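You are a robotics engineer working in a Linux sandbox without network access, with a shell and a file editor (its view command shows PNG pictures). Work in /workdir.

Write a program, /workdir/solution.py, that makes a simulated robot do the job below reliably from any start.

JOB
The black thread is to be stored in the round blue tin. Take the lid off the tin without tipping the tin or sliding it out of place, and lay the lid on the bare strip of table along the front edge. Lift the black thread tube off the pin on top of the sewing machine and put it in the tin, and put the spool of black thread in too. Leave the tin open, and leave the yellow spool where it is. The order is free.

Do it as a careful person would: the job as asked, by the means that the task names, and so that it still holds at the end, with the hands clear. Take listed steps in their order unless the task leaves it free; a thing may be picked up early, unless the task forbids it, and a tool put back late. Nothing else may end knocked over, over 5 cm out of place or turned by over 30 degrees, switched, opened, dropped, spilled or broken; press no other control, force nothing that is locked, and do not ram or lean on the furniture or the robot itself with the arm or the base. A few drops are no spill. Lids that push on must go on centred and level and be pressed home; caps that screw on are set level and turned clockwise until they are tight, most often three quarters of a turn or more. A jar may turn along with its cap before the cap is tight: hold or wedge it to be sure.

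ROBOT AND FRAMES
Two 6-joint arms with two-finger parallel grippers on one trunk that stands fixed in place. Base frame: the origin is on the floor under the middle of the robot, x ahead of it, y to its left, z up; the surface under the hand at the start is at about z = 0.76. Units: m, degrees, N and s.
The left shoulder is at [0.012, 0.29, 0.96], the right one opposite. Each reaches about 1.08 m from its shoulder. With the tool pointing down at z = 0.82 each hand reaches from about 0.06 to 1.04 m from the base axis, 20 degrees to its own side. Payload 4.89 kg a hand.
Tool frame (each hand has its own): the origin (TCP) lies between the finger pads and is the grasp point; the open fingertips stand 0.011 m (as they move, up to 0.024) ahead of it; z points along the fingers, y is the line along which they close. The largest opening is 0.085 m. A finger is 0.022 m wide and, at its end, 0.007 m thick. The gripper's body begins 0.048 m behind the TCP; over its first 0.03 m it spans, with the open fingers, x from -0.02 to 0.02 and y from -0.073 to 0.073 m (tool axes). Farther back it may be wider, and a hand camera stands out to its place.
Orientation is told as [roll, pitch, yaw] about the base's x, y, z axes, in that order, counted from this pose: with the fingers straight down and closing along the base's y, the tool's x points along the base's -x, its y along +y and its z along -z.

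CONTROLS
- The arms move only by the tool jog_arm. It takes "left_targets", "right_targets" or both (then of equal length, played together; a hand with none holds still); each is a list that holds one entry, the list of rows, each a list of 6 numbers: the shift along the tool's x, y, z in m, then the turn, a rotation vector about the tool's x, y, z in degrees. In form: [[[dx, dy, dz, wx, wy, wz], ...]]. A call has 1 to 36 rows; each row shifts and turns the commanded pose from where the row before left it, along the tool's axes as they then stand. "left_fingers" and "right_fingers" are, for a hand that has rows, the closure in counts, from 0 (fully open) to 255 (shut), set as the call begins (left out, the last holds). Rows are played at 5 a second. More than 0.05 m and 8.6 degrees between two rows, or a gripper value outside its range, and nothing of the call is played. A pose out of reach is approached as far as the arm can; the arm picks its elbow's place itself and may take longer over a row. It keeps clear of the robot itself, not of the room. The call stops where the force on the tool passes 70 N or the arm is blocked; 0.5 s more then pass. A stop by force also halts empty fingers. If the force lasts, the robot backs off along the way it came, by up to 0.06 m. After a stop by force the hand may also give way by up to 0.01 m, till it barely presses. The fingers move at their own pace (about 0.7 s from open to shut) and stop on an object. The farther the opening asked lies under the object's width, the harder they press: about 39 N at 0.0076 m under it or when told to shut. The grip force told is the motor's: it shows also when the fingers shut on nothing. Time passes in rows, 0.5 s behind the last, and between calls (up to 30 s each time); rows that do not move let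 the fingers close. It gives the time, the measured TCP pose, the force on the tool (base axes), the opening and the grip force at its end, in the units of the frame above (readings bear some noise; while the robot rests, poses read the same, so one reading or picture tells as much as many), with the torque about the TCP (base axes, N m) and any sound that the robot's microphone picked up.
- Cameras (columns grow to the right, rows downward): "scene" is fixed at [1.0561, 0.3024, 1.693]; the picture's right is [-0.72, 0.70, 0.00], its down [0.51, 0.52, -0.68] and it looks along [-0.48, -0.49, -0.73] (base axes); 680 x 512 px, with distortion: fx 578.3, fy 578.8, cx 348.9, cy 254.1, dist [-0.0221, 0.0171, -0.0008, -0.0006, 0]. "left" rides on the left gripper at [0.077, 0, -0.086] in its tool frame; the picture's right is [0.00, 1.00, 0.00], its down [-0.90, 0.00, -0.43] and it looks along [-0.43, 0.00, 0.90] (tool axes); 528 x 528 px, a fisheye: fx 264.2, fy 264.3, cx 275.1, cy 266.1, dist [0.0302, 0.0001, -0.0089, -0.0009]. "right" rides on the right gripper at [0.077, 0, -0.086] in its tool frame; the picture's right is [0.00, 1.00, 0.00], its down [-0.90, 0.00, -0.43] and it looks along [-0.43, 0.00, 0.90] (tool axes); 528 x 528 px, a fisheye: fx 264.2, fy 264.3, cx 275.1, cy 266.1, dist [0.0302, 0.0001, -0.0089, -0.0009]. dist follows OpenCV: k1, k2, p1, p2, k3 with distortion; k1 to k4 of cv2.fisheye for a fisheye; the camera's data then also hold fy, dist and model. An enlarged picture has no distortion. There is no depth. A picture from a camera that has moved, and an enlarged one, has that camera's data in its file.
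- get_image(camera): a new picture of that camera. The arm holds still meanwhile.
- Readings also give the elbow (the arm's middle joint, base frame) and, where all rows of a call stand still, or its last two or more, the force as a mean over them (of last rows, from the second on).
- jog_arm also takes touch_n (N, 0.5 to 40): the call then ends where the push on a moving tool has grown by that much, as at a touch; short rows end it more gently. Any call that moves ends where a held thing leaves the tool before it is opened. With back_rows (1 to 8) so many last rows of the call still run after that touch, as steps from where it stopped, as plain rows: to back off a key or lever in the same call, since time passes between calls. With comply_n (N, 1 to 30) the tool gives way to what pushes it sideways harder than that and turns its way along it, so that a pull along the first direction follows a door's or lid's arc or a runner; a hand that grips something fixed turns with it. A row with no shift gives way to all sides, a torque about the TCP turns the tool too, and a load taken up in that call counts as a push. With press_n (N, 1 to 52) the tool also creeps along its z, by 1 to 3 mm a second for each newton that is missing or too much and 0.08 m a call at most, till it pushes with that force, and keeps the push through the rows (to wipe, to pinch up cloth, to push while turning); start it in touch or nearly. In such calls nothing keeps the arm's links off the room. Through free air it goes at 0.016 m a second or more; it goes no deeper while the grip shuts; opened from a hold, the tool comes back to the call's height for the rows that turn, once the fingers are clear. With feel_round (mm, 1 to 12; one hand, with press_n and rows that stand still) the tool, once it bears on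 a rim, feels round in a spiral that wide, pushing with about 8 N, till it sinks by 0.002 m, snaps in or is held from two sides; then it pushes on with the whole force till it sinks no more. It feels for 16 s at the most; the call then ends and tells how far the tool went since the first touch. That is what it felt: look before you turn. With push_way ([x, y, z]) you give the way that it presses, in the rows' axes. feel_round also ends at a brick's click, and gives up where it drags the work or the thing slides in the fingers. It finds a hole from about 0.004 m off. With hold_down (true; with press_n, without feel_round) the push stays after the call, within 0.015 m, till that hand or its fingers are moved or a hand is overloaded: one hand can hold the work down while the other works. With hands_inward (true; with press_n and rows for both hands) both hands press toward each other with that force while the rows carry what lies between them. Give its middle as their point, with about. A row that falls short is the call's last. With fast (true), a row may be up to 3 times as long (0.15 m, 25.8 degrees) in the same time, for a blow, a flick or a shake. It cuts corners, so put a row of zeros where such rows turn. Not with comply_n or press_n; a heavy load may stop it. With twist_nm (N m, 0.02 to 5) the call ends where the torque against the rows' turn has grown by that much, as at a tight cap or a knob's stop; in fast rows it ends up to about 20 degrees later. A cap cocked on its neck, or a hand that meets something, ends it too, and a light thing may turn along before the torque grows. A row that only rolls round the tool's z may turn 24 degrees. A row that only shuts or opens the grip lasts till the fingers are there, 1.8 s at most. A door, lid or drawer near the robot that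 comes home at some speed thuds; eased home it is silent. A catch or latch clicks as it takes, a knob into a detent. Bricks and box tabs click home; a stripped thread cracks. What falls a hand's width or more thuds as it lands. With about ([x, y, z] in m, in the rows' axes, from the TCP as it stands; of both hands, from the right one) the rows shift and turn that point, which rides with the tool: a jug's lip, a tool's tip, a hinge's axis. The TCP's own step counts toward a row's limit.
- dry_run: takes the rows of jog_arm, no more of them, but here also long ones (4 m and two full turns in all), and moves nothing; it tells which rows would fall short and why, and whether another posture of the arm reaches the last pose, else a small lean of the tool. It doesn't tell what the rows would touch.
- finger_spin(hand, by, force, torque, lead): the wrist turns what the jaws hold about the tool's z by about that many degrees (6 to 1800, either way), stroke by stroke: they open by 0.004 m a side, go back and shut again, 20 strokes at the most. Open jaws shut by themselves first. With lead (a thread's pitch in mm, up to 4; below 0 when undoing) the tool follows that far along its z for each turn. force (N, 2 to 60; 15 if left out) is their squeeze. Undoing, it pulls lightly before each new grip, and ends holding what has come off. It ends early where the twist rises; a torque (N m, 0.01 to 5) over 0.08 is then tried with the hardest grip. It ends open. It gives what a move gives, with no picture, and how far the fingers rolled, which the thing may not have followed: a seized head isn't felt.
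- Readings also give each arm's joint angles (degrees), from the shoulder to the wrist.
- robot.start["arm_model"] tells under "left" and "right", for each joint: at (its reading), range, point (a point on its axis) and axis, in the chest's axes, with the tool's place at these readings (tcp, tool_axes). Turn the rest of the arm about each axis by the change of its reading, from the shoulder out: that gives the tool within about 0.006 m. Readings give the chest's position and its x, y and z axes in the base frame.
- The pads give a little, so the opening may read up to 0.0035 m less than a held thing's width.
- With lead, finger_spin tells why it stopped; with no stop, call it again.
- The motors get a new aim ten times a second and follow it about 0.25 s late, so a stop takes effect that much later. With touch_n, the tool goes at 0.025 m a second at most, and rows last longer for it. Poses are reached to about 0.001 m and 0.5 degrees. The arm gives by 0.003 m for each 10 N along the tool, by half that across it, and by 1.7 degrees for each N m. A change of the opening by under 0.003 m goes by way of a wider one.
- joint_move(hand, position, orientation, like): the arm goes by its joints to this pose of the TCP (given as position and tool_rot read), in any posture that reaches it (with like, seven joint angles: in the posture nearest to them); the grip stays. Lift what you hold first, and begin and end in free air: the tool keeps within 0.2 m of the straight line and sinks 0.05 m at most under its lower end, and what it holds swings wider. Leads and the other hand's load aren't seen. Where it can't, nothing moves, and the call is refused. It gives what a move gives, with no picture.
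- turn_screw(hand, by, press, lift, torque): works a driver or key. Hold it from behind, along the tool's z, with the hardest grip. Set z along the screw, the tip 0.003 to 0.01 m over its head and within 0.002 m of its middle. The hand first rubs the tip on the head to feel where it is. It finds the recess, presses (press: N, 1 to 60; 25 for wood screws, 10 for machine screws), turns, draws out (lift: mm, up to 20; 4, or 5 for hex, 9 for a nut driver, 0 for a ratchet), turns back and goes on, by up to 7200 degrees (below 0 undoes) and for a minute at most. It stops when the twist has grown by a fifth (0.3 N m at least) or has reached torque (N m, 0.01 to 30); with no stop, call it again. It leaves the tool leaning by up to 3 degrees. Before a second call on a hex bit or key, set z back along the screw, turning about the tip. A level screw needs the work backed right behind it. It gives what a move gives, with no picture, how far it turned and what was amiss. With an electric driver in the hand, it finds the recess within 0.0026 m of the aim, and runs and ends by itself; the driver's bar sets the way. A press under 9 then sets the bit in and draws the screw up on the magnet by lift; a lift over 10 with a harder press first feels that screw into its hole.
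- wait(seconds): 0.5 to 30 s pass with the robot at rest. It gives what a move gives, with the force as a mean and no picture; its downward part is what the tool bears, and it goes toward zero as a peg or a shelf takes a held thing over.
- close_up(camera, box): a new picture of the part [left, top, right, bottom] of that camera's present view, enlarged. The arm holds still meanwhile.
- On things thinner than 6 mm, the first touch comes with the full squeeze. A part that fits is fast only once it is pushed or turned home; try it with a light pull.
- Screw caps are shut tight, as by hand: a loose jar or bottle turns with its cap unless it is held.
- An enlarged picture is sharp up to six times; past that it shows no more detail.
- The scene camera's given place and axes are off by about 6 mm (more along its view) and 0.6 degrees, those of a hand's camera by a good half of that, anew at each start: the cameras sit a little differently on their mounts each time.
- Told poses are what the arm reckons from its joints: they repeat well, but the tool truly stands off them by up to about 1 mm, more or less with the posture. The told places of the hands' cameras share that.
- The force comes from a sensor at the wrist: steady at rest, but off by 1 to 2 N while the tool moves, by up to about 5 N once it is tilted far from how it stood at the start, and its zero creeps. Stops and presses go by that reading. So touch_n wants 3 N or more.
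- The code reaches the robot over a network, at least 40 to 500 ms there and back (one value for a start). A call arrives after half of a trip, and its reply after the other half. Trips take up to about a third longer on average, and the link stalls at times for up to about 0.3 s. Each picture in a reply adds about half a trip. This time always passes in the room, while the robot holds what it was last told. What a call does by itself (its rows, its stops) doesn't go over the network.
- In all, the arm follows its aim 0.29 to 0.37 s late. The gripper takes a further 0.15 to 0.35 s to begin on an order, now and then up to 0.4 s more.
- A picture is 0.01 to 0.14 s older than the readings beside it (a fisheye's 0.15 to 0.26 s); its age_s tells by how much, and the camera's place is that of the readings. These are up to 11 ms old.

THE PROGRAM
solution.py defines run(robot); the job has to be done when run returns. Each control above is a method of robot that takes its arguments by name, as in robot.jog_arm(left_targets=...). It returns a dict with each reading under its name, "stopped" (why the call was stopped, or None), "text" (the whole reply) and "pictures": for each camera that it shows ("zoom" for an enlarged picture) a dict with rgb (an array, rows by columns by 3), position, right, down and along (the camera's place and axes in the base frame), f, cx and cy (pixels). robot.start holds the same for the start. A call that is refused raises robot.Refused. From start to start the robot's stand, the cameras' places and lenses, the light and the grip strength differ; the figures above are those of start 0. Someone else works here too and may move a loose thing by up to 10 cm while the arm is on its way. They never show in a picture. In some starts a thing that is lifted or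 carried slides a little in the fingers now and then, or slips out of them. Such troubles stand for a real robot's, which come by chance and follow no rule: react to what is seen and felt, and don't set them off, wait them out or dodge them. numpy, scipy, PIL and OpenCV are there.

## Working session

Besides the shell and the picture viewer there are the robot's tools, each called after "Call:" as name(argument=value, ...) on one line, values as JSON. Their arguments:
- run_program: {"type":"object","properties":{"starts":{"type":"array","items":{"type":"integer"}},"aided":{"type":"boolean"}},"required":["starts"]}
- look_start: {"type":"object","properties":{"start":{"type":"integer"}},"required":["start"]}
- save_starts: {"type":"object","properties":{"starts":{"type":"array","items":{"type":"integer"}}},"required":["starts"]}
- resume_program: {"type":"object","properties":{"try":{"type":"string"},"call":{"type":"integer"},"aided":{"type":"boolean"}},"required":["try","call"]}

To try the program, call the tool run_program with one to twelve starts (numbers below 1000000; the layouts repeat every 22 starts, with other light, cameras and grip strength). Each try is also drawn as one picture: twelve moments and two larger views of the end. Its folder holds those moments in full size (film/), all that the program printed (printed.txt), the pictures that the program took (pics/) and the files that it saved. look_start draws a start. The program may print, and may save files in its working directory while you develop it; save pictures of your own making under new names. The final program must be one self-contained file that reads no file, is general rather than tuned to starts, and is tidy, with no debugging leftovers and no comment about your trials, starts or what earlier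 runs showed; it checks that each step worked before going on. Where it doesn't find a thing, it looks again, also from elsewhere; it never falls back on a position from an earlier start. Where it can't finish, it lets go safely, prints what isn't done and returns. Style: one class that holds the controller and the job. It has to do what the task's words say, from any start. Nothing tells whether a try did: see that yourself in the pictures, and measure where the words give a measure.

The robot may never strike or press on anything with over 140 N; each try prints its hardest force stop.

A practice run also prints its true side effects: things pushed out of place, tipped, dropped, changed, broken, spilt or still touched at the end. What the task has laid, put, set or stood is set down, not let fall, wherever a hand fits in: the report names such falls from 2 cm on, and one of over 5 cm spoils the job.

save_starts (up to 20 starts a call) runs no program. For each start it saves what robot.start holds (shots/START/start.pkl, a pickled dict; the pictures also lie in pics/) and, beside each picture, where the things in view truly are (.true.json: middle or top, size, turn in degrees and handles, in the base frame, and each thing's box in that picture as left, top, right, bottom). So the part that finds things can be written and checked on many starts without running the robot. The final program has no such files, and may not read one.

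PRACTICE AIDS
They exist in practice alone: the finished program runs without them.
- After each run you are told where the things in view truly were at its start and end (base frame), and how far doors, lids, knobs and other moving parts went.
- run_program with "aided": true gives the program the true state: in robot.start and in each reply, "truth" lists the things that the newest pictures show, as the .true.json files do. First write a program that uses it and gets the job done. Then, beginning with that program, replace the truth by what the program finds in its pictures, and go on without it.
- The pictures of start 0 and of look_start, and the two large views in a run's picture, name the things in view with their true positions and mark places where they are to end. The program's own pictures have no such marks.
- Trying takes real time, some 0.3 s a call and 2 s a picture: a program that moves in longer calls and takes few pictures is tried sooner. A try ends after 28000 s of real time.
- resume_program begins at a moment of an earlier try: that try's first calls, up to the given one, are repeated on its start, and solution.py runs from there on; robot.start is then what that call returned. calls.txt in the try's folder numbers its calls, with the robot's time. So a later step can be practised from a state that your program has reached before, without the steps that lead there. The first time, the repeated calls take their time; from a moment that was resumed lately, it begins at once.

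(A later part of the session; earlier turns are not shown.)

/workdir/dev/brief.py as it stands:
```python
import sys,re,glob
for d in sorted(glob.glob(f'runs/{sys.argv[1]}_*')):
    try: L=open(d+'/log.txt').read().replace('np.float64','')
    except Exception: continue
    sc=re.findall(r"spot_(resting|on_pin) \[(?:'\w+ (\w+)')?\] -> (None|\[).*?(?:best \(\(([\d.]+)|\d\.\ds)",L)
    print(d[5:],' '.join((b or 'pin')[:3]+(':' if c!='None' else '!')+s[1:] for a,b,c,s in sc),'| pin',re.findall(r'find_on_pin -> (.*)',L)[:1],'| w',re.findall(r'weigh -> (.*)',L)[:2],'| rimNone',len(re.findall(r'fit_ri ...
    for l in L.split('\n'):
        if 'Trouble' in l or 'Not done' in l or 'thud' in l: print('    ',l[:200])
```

Call:
run_program(starts=[100,101,102,103,104,105,106,107])

```text
start 100: the program ran to its end; ended at 192 s after 101 calls; force stops 0; side effects: none; picture: runs/009_start100/film.png
truly, at the start (base frame, m): trimmings tin middle [0.555, -0.14, 0.802], turned -90.0 degrees; thread tube middle [0.989, -0.118, 0.965], turned -90.0 degrees; thread spool middle [0.575, 0.11, 0.781], turned -90.0 degrees; lid middle [0.555, -0.14, 0.848], turned -90.0 degrees; thread spool middle [0.535, 0.23, 0.781], turned -90.0 degrees
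truly, at the end (base frame, m): trimmings tin middle [0.555, -0.14, 0.802], turned -90.0 degrees; thread tube middle [0.553, -0.174, 0.77], turned -180.0 degrees; thread spool middle [0.557, -0.106, 0.785], turned 0.0 degrees; pink cloth scrap middle [0.742, -0.358, 0.761], its own corners [[0.688, -0.425, 0.76], [0.79, -0.432, 0.765], [0.797, -0.292, 0.761], [0.697, -0.285, 0.761]], 100% lying open; stitch length lever middle [0.945, -0.253, 0.878], slid to 0.008 (shut 0.0, open 0.045); lid middle [0.563, -0.46, 0.777], turned -89.0 degrees; hand wheel middle [0.988, -0.327, 0.91], turned to 0.0 degrees (shut 0.0, open 360.0); foot pressure knob middle [1.0, -0.037, 0.967], turned to 0.0 degrees (shut 0.0, open 300.0); blue denim patch middle [0.737, -0.495, 0.762], its own corners [[0.69, -0.553, 0.761], [0.774, -0.552, 0.763], [0.782, -0.438, 0.761], [0.699, -0.439, 0.762]], 100% lying open; thread tension dial middle [0.988, -0.02, 0.904], turned to 120.0 degrees (shut 0.0, open 240.0); needle threader middle [0.938, -0.311, 0.765], turned 97.0 degrees; motor pedal middle [0.864, -0.48, 0.796], turned to -0.0 degrees (shut 0.0, open 12.0)
truly, parts that move: motor pedal turns from 0 (shut) to 12 (open) degrees: -0 at the start, -0 to -0 on the way, -0 at the end; stitch length lever slides from 0 (shut) to 45 (open) mm: 8 at the start, 8 to 8 on the way, 8 at the end; foot pressure knob turns from 0 (shut) to 300 (open) degrees: 0 at the start, 0 to 0 on the way, 0 at the end; thread tension dial turns from 0 (shut) to 240 (open) degrees: 120 at the start, 120 to 120 on the way, 120 at the end; needle bar slides from -2 (shut) to 32 (open) mm: -0.2 at the start, -0.2 to -0.2 on the way, -0.2 at the end; thread take-up lever slides from -8 (shut) to 20 (open) mm: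 -0.2 at the start, -0.2 to -0.2 on the way, -0.2 at the end; hand wheel turns from 0 (shut) to 360 (open) degrees: 0 at the start, 0 to 0 on the way, 0 at the end; presser foot slides from 0 (shut) to 9 (open) mm: -0 at the start, -0 to -0 on the way, -0 at the end
Done: the lid lies on the front strip, and the tube and the black spool are in the open tin.

start 101: the program ran to its end; ended at 210 s after 105 calls; force stops 0; side effects: none; picture: runs/009_start101/film.png
truly, at the start (base frame, m): trimmings tin middle [0.455, -0.14, 0.802], turned -90.0 degrees; thread tube middle [0.889, -0.118, 0.965], turned -90.0 degrees; thread spool middle [0.475, 0.11, 0.781], turned -90.0 degrees; lid middle [0.455, -0.14, 0.848], turned -90.0 degrees
truly, at the end (base frame, m): trimmings tin middle [0.455, -0.14, 0.802], turned -90.0 degrees; thread tube middle [0.453, -0.172, 0.77], turned 180.0 degrees; thread spool middle [0.456, -0.104, 0.785], turned 0.0 degrees; pink cloth scrap middle [0.642, -0.358, 0.761], its own corners [[0.588, -0.425, 0.76], [0.69, -0.432, 0.765], [0.697, -0.292, 0.761], [0.597, -0.285, 0.761]], 100% lying open; lid middle [0.465, -0.472, 0.777], turned -90.0 degrees; stitch length lever middle [0.845, -0.253, 0.878], slid to 0.008 (shut 0.0, open 0.045)
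truly, parts that move: stitch length lever slides from 0 (shut) to 45 (open) mm: 8 at the start, 8 to 8 on the way, 8 at the end; hand wheel turns from 0 (shut) to 360 (open) degrees: 0 at the start, 0 to 0 on the way, 0 at the end; motor pedal turns from 0 (shut) to 12 (open) degrees: -0 at the start, -0 to -0 on the way, -0 at the end; winder spindle turns from 0 (shut) to 360 (open) degrees: 0 at the start, 0 to 0 on the way, 0 at the end; bobbin winder latch slides from 0 (shut) to 8 (open) mm: 0 at the start, 0 to 0 on the way, 0 at the end; winder tyre turns from 0 (shut) to 360 (open) degrees: 0 at the start, 0 to 0 on the way, 0 at the end; foot pressure knob turns from 0 (shut) to 300 (open) degrees: 0 at the start, 0 to 0 on the way, 0 at the end; thread take-up lever slides from -8 (shut) to 20 (open) mm: -0.2 at the start, -0.2 to -0.2 on the way, -0.2 at the end
Done: the lid lies on the front strip, and the tube and the black spool are in the open tin.

start 102: the program ran to its end; ended at 197 s after 105 calls; force stops 0; side effects: none; picture: runs/009_start102/film.png
truly, at the start (base frame, m): trimmings tin middle [0.505, -0.14, 0.802], turned -90.0 degrees; thread tube middle [0.939, -0.118, 0.965], turned -90.0 degrees; thread spool middle [0.525, 0.11, 0.781], turned -90.0 degrees; lid middle [0.505, -0.14, 0.848], turned -90.0 degrees
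truly, at the end (base frame, m): trimmings tin middle [0.505, -0.139, 0.802], turned -90.0 degrees; thread tube middle [0.505, -0.171, 0.77], turned 179.0 degrees; thread spool middle [0.505, -0.104, 0.785], turned 9.0 degrees; pink cloth scrap middle [0.692, -0.358, 0.761], its own corners [[0.638, -0.426, 0.76], [0.739, -0.432, 0.765], [0.747, -0.293, 0.761], [0.647, -0.285, 0.761]], 100% lying open; lid middle [0.514, -0.465, 0.777], turned -90.0 degrees; stitch length lever middle [0.895, -0.254, 0.878], slid to 0.008 (shut 0.0, open 0.045)
truly, parts that move: stitch length lever slides from 0 (shut) to 45 (open) mm: 8 at the start, 8 to 8 on the way, 8 at the end; hand wheel turns from 0 (shut) to 360 (open) degrees: 0 at the start, 0 to 0 on the way, 0 at the end; motor pedal turns from 0 (shut) to 12 (open) degrees: -0 at the start, -0 to -0 on the way, -0 at the end; winder spindle turns from 0 (shut) to 360 (open) degrees: 0 at the start, 0 to 0 on the way, 0 at the end; bobbin winder latch slides from 0 (shut) to 8 (open) mm: 0 at the start, 0 to 0 on the way, 0 at the end; foot pressure knob turns from 0 (shut) to 300 (open) degrees: 0 at the start, 0 to 0 on the way, 0 at the end; winder tyre turns from 0 (shut) to 360 (open) degrees: 0 at the start, 0 to 0 on the way, 0 at the end; thread tension dial turns from 0 (shut) to 240 (open) degrees: 120 at the start, 120 to 120 on the way, 120 at the end
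Done: the lid lies on the front strip, and the tube and the black spool are in the open tin.

start 103: the program ran to its end; ended at 197 s after 101 calls; force stops 0; side effects: none; picture: runs/009_start103/film.png
truly, at the start (base frame, m): trimmings tin middle [0.555, -0.14, 0.802], turned -90.0 degrees; thread tube middle [0.989, -0.118, 0.965], turned -90.0 degrees; thread spool middle [0.575, 0.11, 0.781], turned -90.0 degrees; lid middle [0.555, -0.14, 0.848], turned -90.0 degrees
truly, at the end (base frame, m): trimmings tin middle [0.555, -0.141, 0.802], turned -90.0 degrees; thread tube middle [0.553, -0.174, 0.77], turned 180.0 degrees; thread spool middle [0.555, -0.106, 0.785], turned 0.0 degrees; pink cloth scrap middle [0.742, -0.358, 0.761], its own corners [[0.688, -0.426, 0.76], [0.789, -0.432, 0.765], [0.797, -0.293, 0.761], [0.697, -0.285, 0.761]], 100% lying open; stitch length lever middle [0.945, -0.254, 0.878], slid to 0.008 (shut 0.0, open 0.045); lid middle [0.563, -0.443, 0.777], turned -91.0 degrees; hand wheel middle [0.988, -0.327, 0.91], turned to 0.0 degrees (shut 0.0, open 360.0); foot pressure knob middle [0.999, -0.038, 0.967], turned to 0.0 degrees (shut 0.0, open 300.0); blue denim patch middle [0.737, -0.495, 0.762], its own corners [[0.69, -0.553, 0.761], [0.774, -0.553, 0.763], [0.782, -0.438, 0.761], [0.699, -0.439, 0.762]], 100% lying open; winder spindle middle [1.037, -0.259, 0.942], turned to 0.0 degrees (shut 0.0, open 360.0); bobbin winder latch middle [1.037, -0.251, 0.938], slid to 0.0 (shut 0.0, open 0.008); thread tension dial middle [0.988, -0.02, 0.904], turned to 120.0 degrees (shut 0.0, open 240.0); needle threader middle [0.938, -0.311, 0.765], turned 97.0 degrees; motor pedal middle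 [0.864, -0.48, 0.796], turned to -0.0 degrees (shut 0.0, open 12.0); needle threader middle [0.936, -0.332, 0.761], turned -90.0 degrees; winder tyre middle [1.043, -0.309, 0.922], turned to 0.0 degrees (shut 0.0, open 360.0)
truly, parts that move: foot pressure knob turns from 0 (shut) to 300 (open) degrees: 0 at the start, 0 to 0 on the way, 0 at the end; thread tension dial turns from 0 (shut) to 240 (open) degrees: 120 at the start, 120 to 120 on the way, 120 at the end; stitch length lever slides from 0 (shut) to 45 (open) mm: 8 at the start, 8 to 8 on the way, 8 at the end; thread take-up lever slides from -8 (shut) to 20 (open) mm: -0.2 at the start, -0.2 to -0.2 on the way, -0.2 at the end; needle bar slides from -2 (shut) to 32 (open) mm: -0.2 at the start, -0.2 to -0.2 on the way, -0.2 at the end; hand wheel turns from 0 (shut) to 360 (open) degrees: 0 at the start, 0 to 0 on the way, 0 at the end; bobbin winder latch slides from 0 (shut) to 8 (open) mm: 0 at the start, 0 to 0 on the way, 0 at the end; winder spindle turns from 0 (shut) to 360 (open) degrees: 0 at the start, 0 to 0 on the way, 0 at the end
Done: the lid lies on the front strip, and the tube and the black spool are in the open tin.

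start 104: the program ran to its end; ended at 226 s after 105 calls; force stops 0; side effects: none; picture: runs/009_start104/film.png
truly, at the start (base frame, m): trimmings tin middle [0.455, -0.14, 0.802], turned -90.0 degrees; thread tube middle [0.889, -0.118, 0.965], turned -90.0 degrees; thread spool middle [0.475, 0.11, 0.781], turned -90.0 degrees; lid middle [0.455, -0.14, 0.848], turned -90.0 degrees; thread spool middle [0.435, 0.23, 0.781], turned -90.0 degrees
truly, at the end (base frame, m): trimmings tin middle [0.455, -0.14, 0.802], turned -90.0 degrees; thread tube middle [0.452, -0.172, 0.77], turned -180.0 degrees; thread spool middle [0.456, -0.103, 0.785], turned 0.0 degrees; pink cloth scrap middle [0.642, -0.358, 0.761], its own corners [[0.588, -0.426, 0.76], [0.689, -0.432, 0.765], [0.697, -0.293, 0.761], [0.597, -0.285, 0.761]], 100% lying open; stitch length lever middle [0.845, -0.254, 0.878], slid to 0.008 (shut 0.0, open 0.045); lid middle [0.466, -0.486, 0.777], turned -92.0 degrees
truly, parts that move: stitch length lever slides from 0 (shut) to 45 (open) mm: 8 at the start, 8 to 8 on the way, 8 at the end; hand wheel turns from 0 (shut) to 360 (open) degrees: 0 at the start, 0 to 0 on the way, 0 at the end; foot pressure knob turns from 0 (shut) to 300 (open) degrees: 0 at the start, 0 to 0 on the way, 0 at the end; motor pedal turns from 0 (shut) to 12 (open) degrees: -0 at the start, -0 to -0 on the way, -0 at the end; winder spindle turns from 0 (shut) to 360 (open) degrees: 0 at the start, 0 to 0 on the way, 0 at the end; bobbin winder latch slides from 0 (shut) to 8 (open) mm: 0 at the start, 0 to 0 on the way, 0 at the end; thread tension dial turns from 0 (shut) to 240 (open) degrees: 120 at the start, 120 to 120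 on the way, 120 at the end; needle bar slides from -2 (shut) to 32 (open) mm: -0.2 at the start, -0.2 to -0.2 on the way, -0.2 at the end
Done: the lid lies on the front strip, and the tube and the black spool are in the open tin.

start 105: the program ran to its end; ended at 218 s after 105 calls; force stops 0; side effects: none; picture: runs/009_start105/film.png
truly, at the start (base frame, m): trimmings tin middle [0.505, -0.14, 0.802], turned -90.0 degrees; thread tube middle [0.939, -0.118, 0.965], turned -90.0 degrees; thread spool middle [0.525, 0.11, 0.781], turned -90.0 degrees; lid middle [0.505, -0.14, 0.848], turned -90.0 degrees; thread spool middle [0.485, 0.23, 0.781], turned -90.0 degrees
truly, at the end (base frame, m): trimmings tin middle [0.505, -0.14, 0.802], turned -90.0 degrees; thread tube middle [0.503, -0.172, 0.77], turned -180.0 degrees; thread spool middle [0.506, -0.105, 0.785], turned 0.0 degrees; pink cloth scrap middle [0.692, -0.358, 0.761], its own corners [[0.638, -0.425, 0.76], [0.74, -0.432, 0.765], [0.747, -0.292, 0.761], [0.647, -0.285, 0.761]], 100% lying open; lid middle [0.516, -0.457, 0.777], turned -90.0 degrees; stitch length lever middle [0.895, -0.253, 0.878], slid to 0.008 (shut 0.0, open 0.045)
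truly, parts that move: stitch length lever slides from 0 (shut) to 45 (open) mm: 8 at the start, 8 to 8 on the way, 8 at the end; hand wheel turns from 0 (shut) to 360 (open) degrees: 0 at the start, 0 to 0 on the way, 0 at the end; motor pedal turns from 0 (shut) to 12 (open) degrees: -0 at the start, -0 to -0 on the way, -0 at the end; winder spindle turns from 0 (shut) to 360 (open) degrees: 0 at the start, 0 to 0 on the way, 0 at the end; bobbin winder latch slides from 0 (shut) to 8 (open) mm: 0 at the start, 0 to 0 on the way, 0 at the end; winder tyre turns from 0 (shut) to 360 (open) degrees: 0 at the start, 0 to 0 on the way, 0 at the end; thread take-up lever slides from -8 (shut) to 20 (open) mm: -0.2 at the start, -0.2 to -0.2 on the way, -0.2 at the end; foot pressure knob turns from 0 (shut) to 300 (open) degrees: 0 at the start, 0 to 0 on the way, 0 at the end
Done: the lid lies on the front strip, and the tube and the black spool are in the open tin.

start 106: the program ran to its end; ended at 198 s after 101 calls; force stops 0; side effects: none; picture: runs/009_start106/film.png
truly, at the start (base frame, m): trimmings tin middle [0.455, -0.14, 0.802], turned -90.0 degrees; thread tube middle [0.889, -0.118, 0.965], turned -90.0 degrees; thread spool middle [0.475, 0.11, 0.781], turned -90.0 degrees; lid middle [0.455, -0.14, 0.848], turned -90.0 degrees; thread spool middle [0.435, 0.23, 0.781], turned -90.0 degrees
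truly, at the end (base frame, m): trimmings tin middle [0.455, -0.139, 0.802], turned -90.0 degrees; thread tube middle [0.46, -0.171, 0.77], turned 180.0 degrees; thread spool middle [0.456, -0.103, 0.785], turned 0.0 degrees; pink cloth scrap middle [0.642, -0.358, 0.761], its own corners [[0.588, -0.426, 0.76], [0.689, -0.432, 0.765], [0.697, -0.293, 0.761], [0.597, -0.285, 0.761]], 100% lying open; stitch length lever middle [0.845, -0.254, 0.878], slid to 0.008 (shut 0.0, open 0.045); lid middle [0.462, -0.468, 0.777], turned -90.0 degrees; hand wheel middle [0.888, -0.327, 0.91], turned to 0.0 degrees (shut 0.0, open 360.0); foot pressure knob middle [0.899, -0.038, 0.967], turned to 0.0 degrees (shut 0.0, open 300.0); thread take-up lever middle [0.888, -0.021, 0.94], slid to -0.0002 (shut -0.008, open 0.02); winder spindle middle [0.937, -0.259, 0.942], turned to 0.0 degrees (shut 0.0, open 360.0); blue denim patch middle [0.637, -0.495, 0.762], its own corners [[0.59, -0.553, 0.761], [0.674, -0.553, 0.763], [0.682, -0.438, 0.761], [0.599, -0.439, 0.762]], 100% lying open; bobbin winder latch middle [0.937, -0.251, 0.938], slid to 0.0 (shut 0.0, open 0.008); thread tension dial middle [0.888, -0.02, 0.904], turned to 120.0 degrees (shut 0.0, open 240.0); needle threader middle [0.838, -0.311, 0.765], turned 97.0 degrees; motor pedal middle [0.764, -0.48, 0.796], turned to -0.0 degrees (shut 0.0, open 12.0); needle threader middle [0.836, -0.332, 0.761], turned -90.0 degrees
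truly, parts that move: motor pedal turns from 0 (shut) to 12 (open) degrees: -0 at the start, -0 to -0 on the way, -0 at the end; hand wheel turns from 0 (shut) to 360 (open) degrees: 0 at the start, 0 to 0 on the way, 0 at the end; stitch length lever slides from 0 (shut) to 45 (open) mm: 8 at the start, 8 to 8 on the way, 8 at the end; winder tyre turns from 0 (shut) to 360 (open) degrees: 0 at the start, 0 to 0 on the way, 0 at the end; winder spindle turns from 0 (shut) to 360 (open) degrees: 0 at the start, 0 to 0 on the way, 0 at the end; thread take-up lever slides from -8 (shut) to 20 (open) mm: -0.2 at the start, -0.2 to -0.2 on the way, -0.2 at the end; foot pressure knob turns from 0 (shut) to 300 (open) degrees: 0 at the start, 0 to 0 on the way, 0 at the end; thread tension dial turns from 0 (shut) to 240 (open) degrees: 120 at the start, 120 to 120 on the way, 120 at the end
Done: the lid lies on the front strip, and the tube and the black spool are in the open tin.

start 107: the program ran to its end; ended at 220 s after 119 calls; force stops 0; side effects: none; picture: runs/009_start107/film.png
truly, at the start (base frame, m): trimmings tin middle [0.505, -0.14, 0.802], turned -90.0 degrees; thread tube middle [0.939, -0.118, 0.965], turned -90.0 degrees; thread spool middle [0.525, 0.11, 0.781], turned -90.0 degrees; lid middle [0.505, -0.14, 0.848], turned -90.0 degrees
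truly, at the end (base frame, m): trimmings tin middle [0.505, -0.14, 0.802], turned -90.0 degrees; thread tube middle [0.506, -0.174, 0.77], turned -180.0 degrees; thread spool middle [0.507, -0.103, 0.785], turned 0.0 degrees; pink cloth scrap middle [0.692, -0.358, 0.761], its own corners [[0.638, -0.425, 0.76], [0.74, -0.432, 0.765], [0.747, -0.292, 0.761], [0.647, -0.285, 0.761]], 100% lying open; stitch length lever middle [0.895, -0.253, 0.878], slid to 0.008 (shut 0.0, open 0.045); hand wheel middle [0.938, -0.327, 0.91], turned to 0.0 degrees (shut 0.0, open 360.0); foot pressure knob middle [0.95, -0.037, 0.967], turned to 0.0 degrees (shut 0.0, open 300.0); blue denim patch middle [0.687, -0.495, 0.762], its own corners [[0.64, -0.553, 0.761], [0.724, -0.552, 0.763], [0.732, -0.438, 0.761], [0.649, -0.439, 0.762]], 100% lying open; thread take-up lever middle [0.938, -0.021, 0.94], slid to -0.0002 (shut -0.008, open 0.02); winder spindle middle [0.987, -0.259, 0.942], turned to 0.0 degrees (shut 0.0, open 360.0); bobbin winder latch middle [0.987, -0.25, 0.938], slid to 0.0 (shut 0.0, open 0.008); thread tension dial middle [0.938, -0.02, 0.904], turned to 120.0 degrees (shut 0.0, open 240.0); needle threader middle [0.888, -0.311, 0.765], turned 97.0 degrees; motor pedal middle [0.814, -0.48, 0.796], turned to -0.0 degrees (shut 0.0, open 12.0); needle threader middle [0.886, -0.332, 0.761], turned -90.0 degrees; winder tyre middle [0.993, -0.309, 0.922], turned to 0.0 degrees (shut 0.0, open 360.0)
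truly, parts that move: stitch length lever slides from 0 (shut) to 45 (open) mm: 8 at the start, 8 to 8 on the way, 8 at the end; motor pedal turns from 0 (shut) to 12 (open) degrees: -0 at the start, -0 to -0 on the way, -0 at the end; hand wheel turns from 0 (shut) to 360 (open) degrees: 0 at the start, 0 to 0 on the way, 0 at the end; winder spindle turns from 0 (shut) to 360 (open) degrees: 0 at the start, 0 to 0 on the way, 0 at the end; bobbin winder latch slides from 0 (shut) to 8 (open) mm: 0 at the start, 0 to 0 on the way, 0 at the end; thread take-up lever slides from -8 (shut) to 20 (open) mm: -0.2 at the start, -0.2 to -0.2 on the way, -0.2 at the end; foot pressure knob turns from 0 (shut) to 300 (open) degrees: 0 at the start, 0 to 0 on the way, 0 at the end; thread tension dial turns from 0 (shut) to 240 (open) degrees: 120 at the start, 120 to 120 on the way, 120 at the end
Trouble: the lid slipped out of the fingers.
Done: the lid lies on the front strip, and the tube and the black spool are in the open tin.
```

```bash
cd /workdir && python dev/brief.py 009; awk '/== lay_lid/{f=1} /== is_stored/{f=0} f' runs/009_start107/log.txt | head -75 | grep -v "^  #.* pic" | sed 's/np.float64//g; s/the force on the tool changed.*/touched/' | cut -c1-190 | sed -n '12,70p'
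```

```text
009_start100 pin:.93 pin:.96 tub:.91 spo:.89 spo:.94 spo!.66 spo! spo:.83 tub:.93 spo:.69 | pin ['[0.9851, -0.1177, 0.9639]'] | w ['-0.81', '0.95'] | rimNone 0 | touch ['0.8038', '0.791', '0.7928']
009_start101 pin:.95 pin:.97 tub:.9 spo:.87 spo:.94 spo!.63 spo! spo:.84 tub:.91 spo!.63 spo! spo:.83 | pin ['[0.8832, -0.1172, 0.9655]'] | w ['0.02', '1.22'] | rimNone 0 | touch ['0.8027', '0.7942', '0.7925']
009_start102 pin:.95 pin:.97 tub:.89 spo:.89 spo:.94 spo!.64 spo! spo:.85 tub:.89 spo!.63 spo! spo:.83 | pin ['[0.9347, -0.1182, 0.9637]'] | w ['-0.09', '1.71'] | rimNone 0 | touch ['0.8031', '0.7903', '0.7918']
009_start103 pin:.97 pin:.97 tub:.9 spo:.87 spo:.92 spo!.67 spo! spo:.79 tub:.87 spo:.68 | pin ['[0.9854, -0.1196, 0.9648]'] | w ['0.31', '2.04'] | rimNone 0 | touch ['0.8032', '0.7913', '0.7926']
009_start104 pin:.96 pin:.97 tub:.9 spo:.89 spo:.94 spo!.61 spo! spo:.76 tub:.9 spo!.61 spo! spo:.78 | pin ['[0.8827, -0.1176, 0.9652]'] | w ['0.1', '1.48'] | rimNone 0 | touch ['0.8191', '0.7931', '0.7923']
009_start105 pin:.96 pin:.97 tub:.9 spo:.89 spo:.94 spo!.68 spo! spo:.89 tub:.89 spo!.68 spo! spo:.86 | pin ['[0.9354, -0.1195, 0.9641]'] | w ['0.24', '1.49'] | rimNone 0 | touch ['0.8025', '0.7911', '0.7947']
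009_start106 pin:.96 pin:.96 tub:.9 spo:.89 spo:.92 spo!.66 spo! spo:.83 tub:.91 spo:.68 | pin ['[0.8853, -0.1168, 0.9647]'] | w ['-0.09', '1.45'] | rimNone 0 | touch ['0.8035', '0.7918', '0.7925']
009_start107 pin:.94 pin:.96 tub:.93 spo:.89 spo:.94 spo:.72 tub:.93 spo:.7 | pin ['[0.9361, -0.1189, 0.9639]'] | w ['-0.68', '1.37'] | rimNone 0 | touch ['0.9203', '0.8067', '0.7879', '0.7939']
     PRINT Trouble: the lid slipped out of the fingers.
== find_lid -> [[0.5059, -0.1395, 0.8454], [0.0, 0.0, 1.0]]
  #18 t=31.8 jog_ [0.5551, -0.2197, 1.0036] [0.1, 0.0, -0.2] F=[-0.1, 0.5, 0.7] o=0.0503   
  #19 t=33.7 jog_ [0.5054, -0.1395, 0.95] [0.1, 0.0, -0.2] F=[-0.1, 0.2, 0.5] o=0.0503   
  #20 t=35.0 jog_ [0.5054, -0.1395, 0.9245] [0.1, 0.0, 0.3] F=[-0.5, 0.1, 0.7] o=0.05   
      fit_rim ['lid'] -> [[0.5051, -0.1404, 0.8454], [0.0, 0.0, 1.0]]  0.0s
  #22 t=36.3 jog_ [0.5051, -0.1405, 0.9148] [-0.3, 0.2, 0.0] F=[-0.3, 0.5, 0.8] o=0.05   
  #23 t=39.2 jog_ [0.5053, -0.1406, 0.874] [0.2, 0.0, 0.0] F=[0.3, -0.1, 0.5] o=0.05 touch  
== weigh []
  #24 t=40.4 wait [0.5052, -0.1406, 0.874] [0.2, 0.0, 0.0] F=[0.2, -0.1, 0.7] o=0.05   
== weigh -> -0.68
  #25 t=42.1 jog_ [0.5052, -0.1405, 0.8741] [0.2, 0.0, 0.0] F=[0.2, 0.5, 1.0] o=0.0213   
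  #26 t=44.4 jog_ [0.5051, -0.1407, 0.8863] [0.2, 0.0, 0.0] F=[-0.3, 0.3, -1.3] o=0.0213  : pop 
== weigh []
  #27 t=45.5 wait [0.5051, -0.1407, 0.8862] [0.2, 0.0, 0.0] F=[-0.3, 0.4, -1.3] o=0.0213   
== weigh -> 1.37
  #28 t=47.1 jog_ [0.5053, -0.1408, 0.9199] [0.2, 0.0, 0.0] F=[-0.1, -0.2, -1.1] o=0.0213   
  #29 t=51.0 jog_ [0.5147, -0.4502, 0.9203] [0.4, 0.0, 0.0] F=[-0.5, 0.2, 0.3] o=0.0   STOP stopped in row 17 (right hand): the held thing left the tool; the commanded pose is now the measur
PRINT Trouble: the lid slipped out of the fingers.
== let_go []
  #30 t=52.3 jog_ [0.5148, -0.45, 0.92] [0.4, 0.0, 0.0] F=[-0.1, -0.1, 0.2] o=0.0   
  #31 t=54.5 jog_ [0.5143, -0.4499, 0.9896] [0.4, 0.0, 0.0] F=[-0.4, 0.3, 0.2] o=0.0   
== let_go -> None
== lid_is_laid []
== lid_is_laid -> False
== lay_lid []
== choose_lid_place []
  #32 t=56.2 jog_ [0.5828, -0.4004, 1.0344] [0.0, 0.1, -0.1] F=[-0.5, -0.1, 0.4] o=0.0   
== choose_lid_place -> [0.5115, -0.6054]
== find_lid []
  #34 t=57.6 jog_ [0.5922, -0.4506, 1.034] [0.1, 0.1, -0.1] F=[-0.1, 0.0, 0.9] o=0.0   
      spot_lid [] -> [0.512, -0.372, 0.7745]  0.0s
  #36 t=60.1 jog_ [0.5579, -0.2913, 1.0038] [0.0, 0.1, -0.1] F=[-0.4, 0.0, 0.4] o=0.0   
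  #38 t=62.6 jog_ [0.5602, -0.4521, 1.0037] [-0.3, -0.2, 0.4] F=[-0.5, 0.7, 0.3] o=0.0   
      fit_rim ['lid'] -> [[0.5123, -0.3703, 0.775], [-0.0157, -0.0119, 0.9998]]  0.1s
      fit_rim ['lid'] -> [[0.5128, -0.3699, 0.775], [0.0, 0.0, 1.0]]  0.0s
== find_lid -> [[0.5128, -0.3699, 0.775], [0.0, 0.0, 1.0]]
  #40 t=64.3 jog_ [0.5601, -0.4522, 1.0036] [-0.3, -0.2, 0.4] F=[-0.4, 0.7, 0.3] o=0.0503   
  #41 t=66.3 jog_ [0.5131, -0.3702, 0.9503] [0.2, 0.2, -0.1] F=[-0.3, -0.2, 0.7] o=0.0503   
  #42 t=68.0 jog_ [0.513, -0.3695, 0.8546] [0.1, -0.2, -0.1] F=[0.1, 0.0, 1.0] o=0.0503   
      fit_rim ['lid'] -> [[0.5119, -0.3717, 0.775], [0.0, 0.0, 1.0]]  0.0s
  #44 t=69.3 jog_ [0.5122, -0.3718, 0.8437] [0.1, -0.3, -0.1] F=[-0.5, 0.3, 1.1] o=0.0503   
  #45 t=72.0 jog_ [0.5128, -0.3717, 0.8037] [-0.2, 0.4, -0.1] F=[-0.5, 0.2, 0.9] o=0.0503 touch  
== weigh []
  #46 t=73.2 wait [0.5127, -0.3717, 0.8037] [-0.2, 0.4, -0.1] F=[-0.3, 0.0, 0.4] o=0.0503   
== weigh -> -0.67
  #47 t=74.9 jog_ [0.5127, -0.3717, 0.8037] [-0.2, 0.4, -0.1] F=[-0.2, 0.3, 0.5] o=0.0213   
  #48 t=77.2 jog_ [0.5123, -0.3719, 0.8161] [-0.2, 0.4, -0.1] F=[-0.4, -0.1, -1.2] o=0.0213   
== weigh []
  #49 t=78.3 wait [0.5123, -0.3719, 0.816] [-0.2, 0.4, -0.1] F=[-0.1, -0.1, -1.0] o=0.0213   
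== weigh -> 1.07
  #50 t=81.1 jog_ [0.5123, -0.3716, 0.9199] [-0.2, 0.4, -0.1] F=[0.1, -0.2, -1.8] o=0.0213   
  #51 t=84.6 jog_ [0.5123, -0.6057, 0.9197] [-0.1, -0.1, 0.0] F=[-0.2, 0.6, -0.8] o=0.0213   
  #52 t=86.7 jog_ [0.5111, -0.6052, 0.8288] [-0.1, -0.1, 0.0] F=[-0.1, 0.4, 0.1] o=0.0207   
  #53 t=88.9 jog_ [0.5114, -0.6049, 0.8067] [-0.1, -0.1, 0.0] F=[0.0, 0.4, -0.6] o=0.0207 touch  STOP stopped in row 8 (right hand): touched
```

View /workdir/runs/009_start107/film.png

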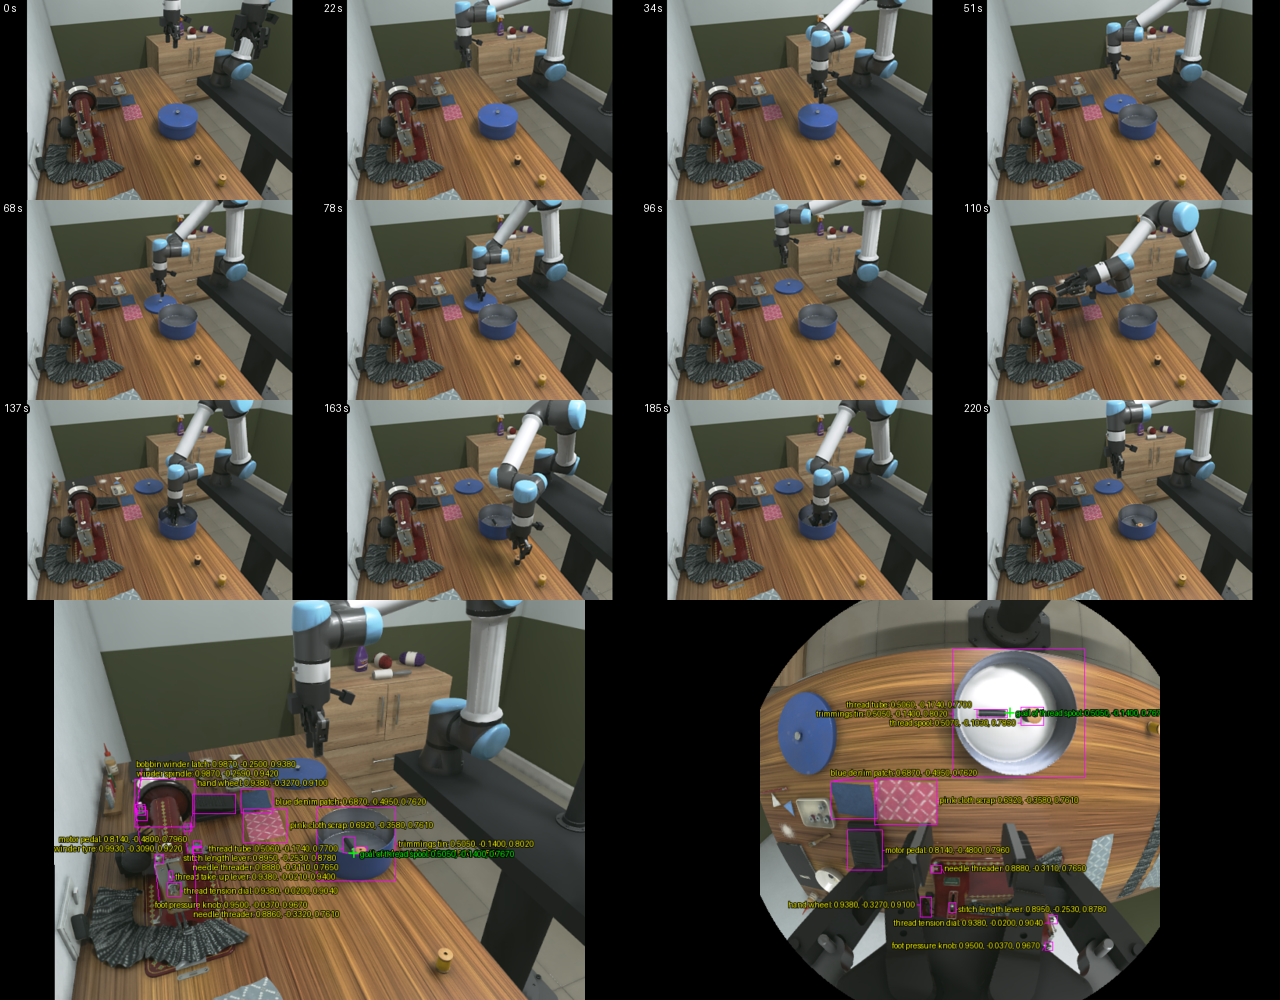

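```bash
cd /workdir && grep -n -B6 -A2 "0.8191" runs/009_start104/log.txt | head -12 | cut -c1-170; sed -n 1,3p runs/009_start104/calls.txt | cut -c1-300; grep -n "touch" runs/009_start104/calls.txt | cut -c1-200 | head; ls runs/009_start104/film runs/009_start104/pics | tr '\n' ' '
```

```text
47-== weigh []
48-  #27 t=54.2 wait [0.4555, -0.1395, 0.8868] [0.2, -0.1, 0.2] F=[-0.2, -0.3, -1.5] o=0.0212   
49-== weigh -> 1.48
50-  #28 t=56.0 jog_ [0.4553, -0.1398, 0.9193] [0.2, -0.1, 0.2] F=[0.2, -0.1, -1.7] o=0.0212   
51-  #29 t=61.0 jog_ [0.465, -0.4843, 0.9207] [0.1, 0.0, -0.2] F=[0.0, 0.0, -1.4] o=0.02   
52-  #30 t=63.4 jog_ [0.4659, -0.4846, 0.8279] [0.0, -0.2, 0.3] F=[0.3, -0.4, -0.5] o=0.02   
53:  #31 t=65.2 jog_ [0.4658, -0.4838, 0.8191] [0.0, -0.2, 0.3] F=[0.1, -0.2, -1.1] o=0.02 touch  STOP stopped in row 5 (right hand): the force on the tool changed by as 
54-  #32 t=67.0 jog_ [0.4657, -0.4837, 0.8193] [0.0, -0.2, 0.3] F=[0.2, -0.4, 0.0] o=0.038   
55-  #33 t=69.3 jog_ [0.4652, -0.4836, 0.9195] [0.1, 0.0, -0.2] F=[0.2, 0.0, -0.5] o=0.038   
1 5.0 s jog_arm
2 8.3 s jog_arm
3 8.6 s get_image
runs/009_start104/film: 00_0s.png 01_22s.png 02_36s.png 03_54s.png 04_72s.png 05_82s.png 06_105s.png 07_119s.png 08_148s.png 09_175s.png 10_197s.png 11_226s.png  runs/009_start104/pics: 000_left.json 000_left.png 000_right.json 000_right.png 000_scene.json 000_scene.png 004_right.json 004_right.png 007_right.json 007_right.png 009_right.json 009_right.png 012_right.json 012_right.png 014_right.json 014_right.png 017_right.json 017_right.png 019_right.json 019_right.png 022_right.json 022_right.png 027_right.json 027_right.png 045_right.json 045_right.png 048_right.json 048_right.png 051_right.json 051_right.png 054_right.json 054_right.png 056_right.json 056_right.png 059_right.json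 059_right.png 070_right.json 070_right.png 077_right.json 077_right.png 079_right.json 079_right.png 081_right.json 081_right.png 084_right.json 084_right.png 089_right.json 089_right.png 097_right.json 097_right.png 104_right.json 104_right.png 107_right.json 107_right.png 109_right.json 109_right.png 111_right.json 111_right.png 114_right.json 114_right.png 116_right.json 116_right.png 118_right.json 118_right.png 121_right.json 121_right.png 123_right.json 123_right.png 125_right.json 125_right.png 127_right.json 127_right.png 130_right.json 130_right.png 132_right.json 132_right.png 
```

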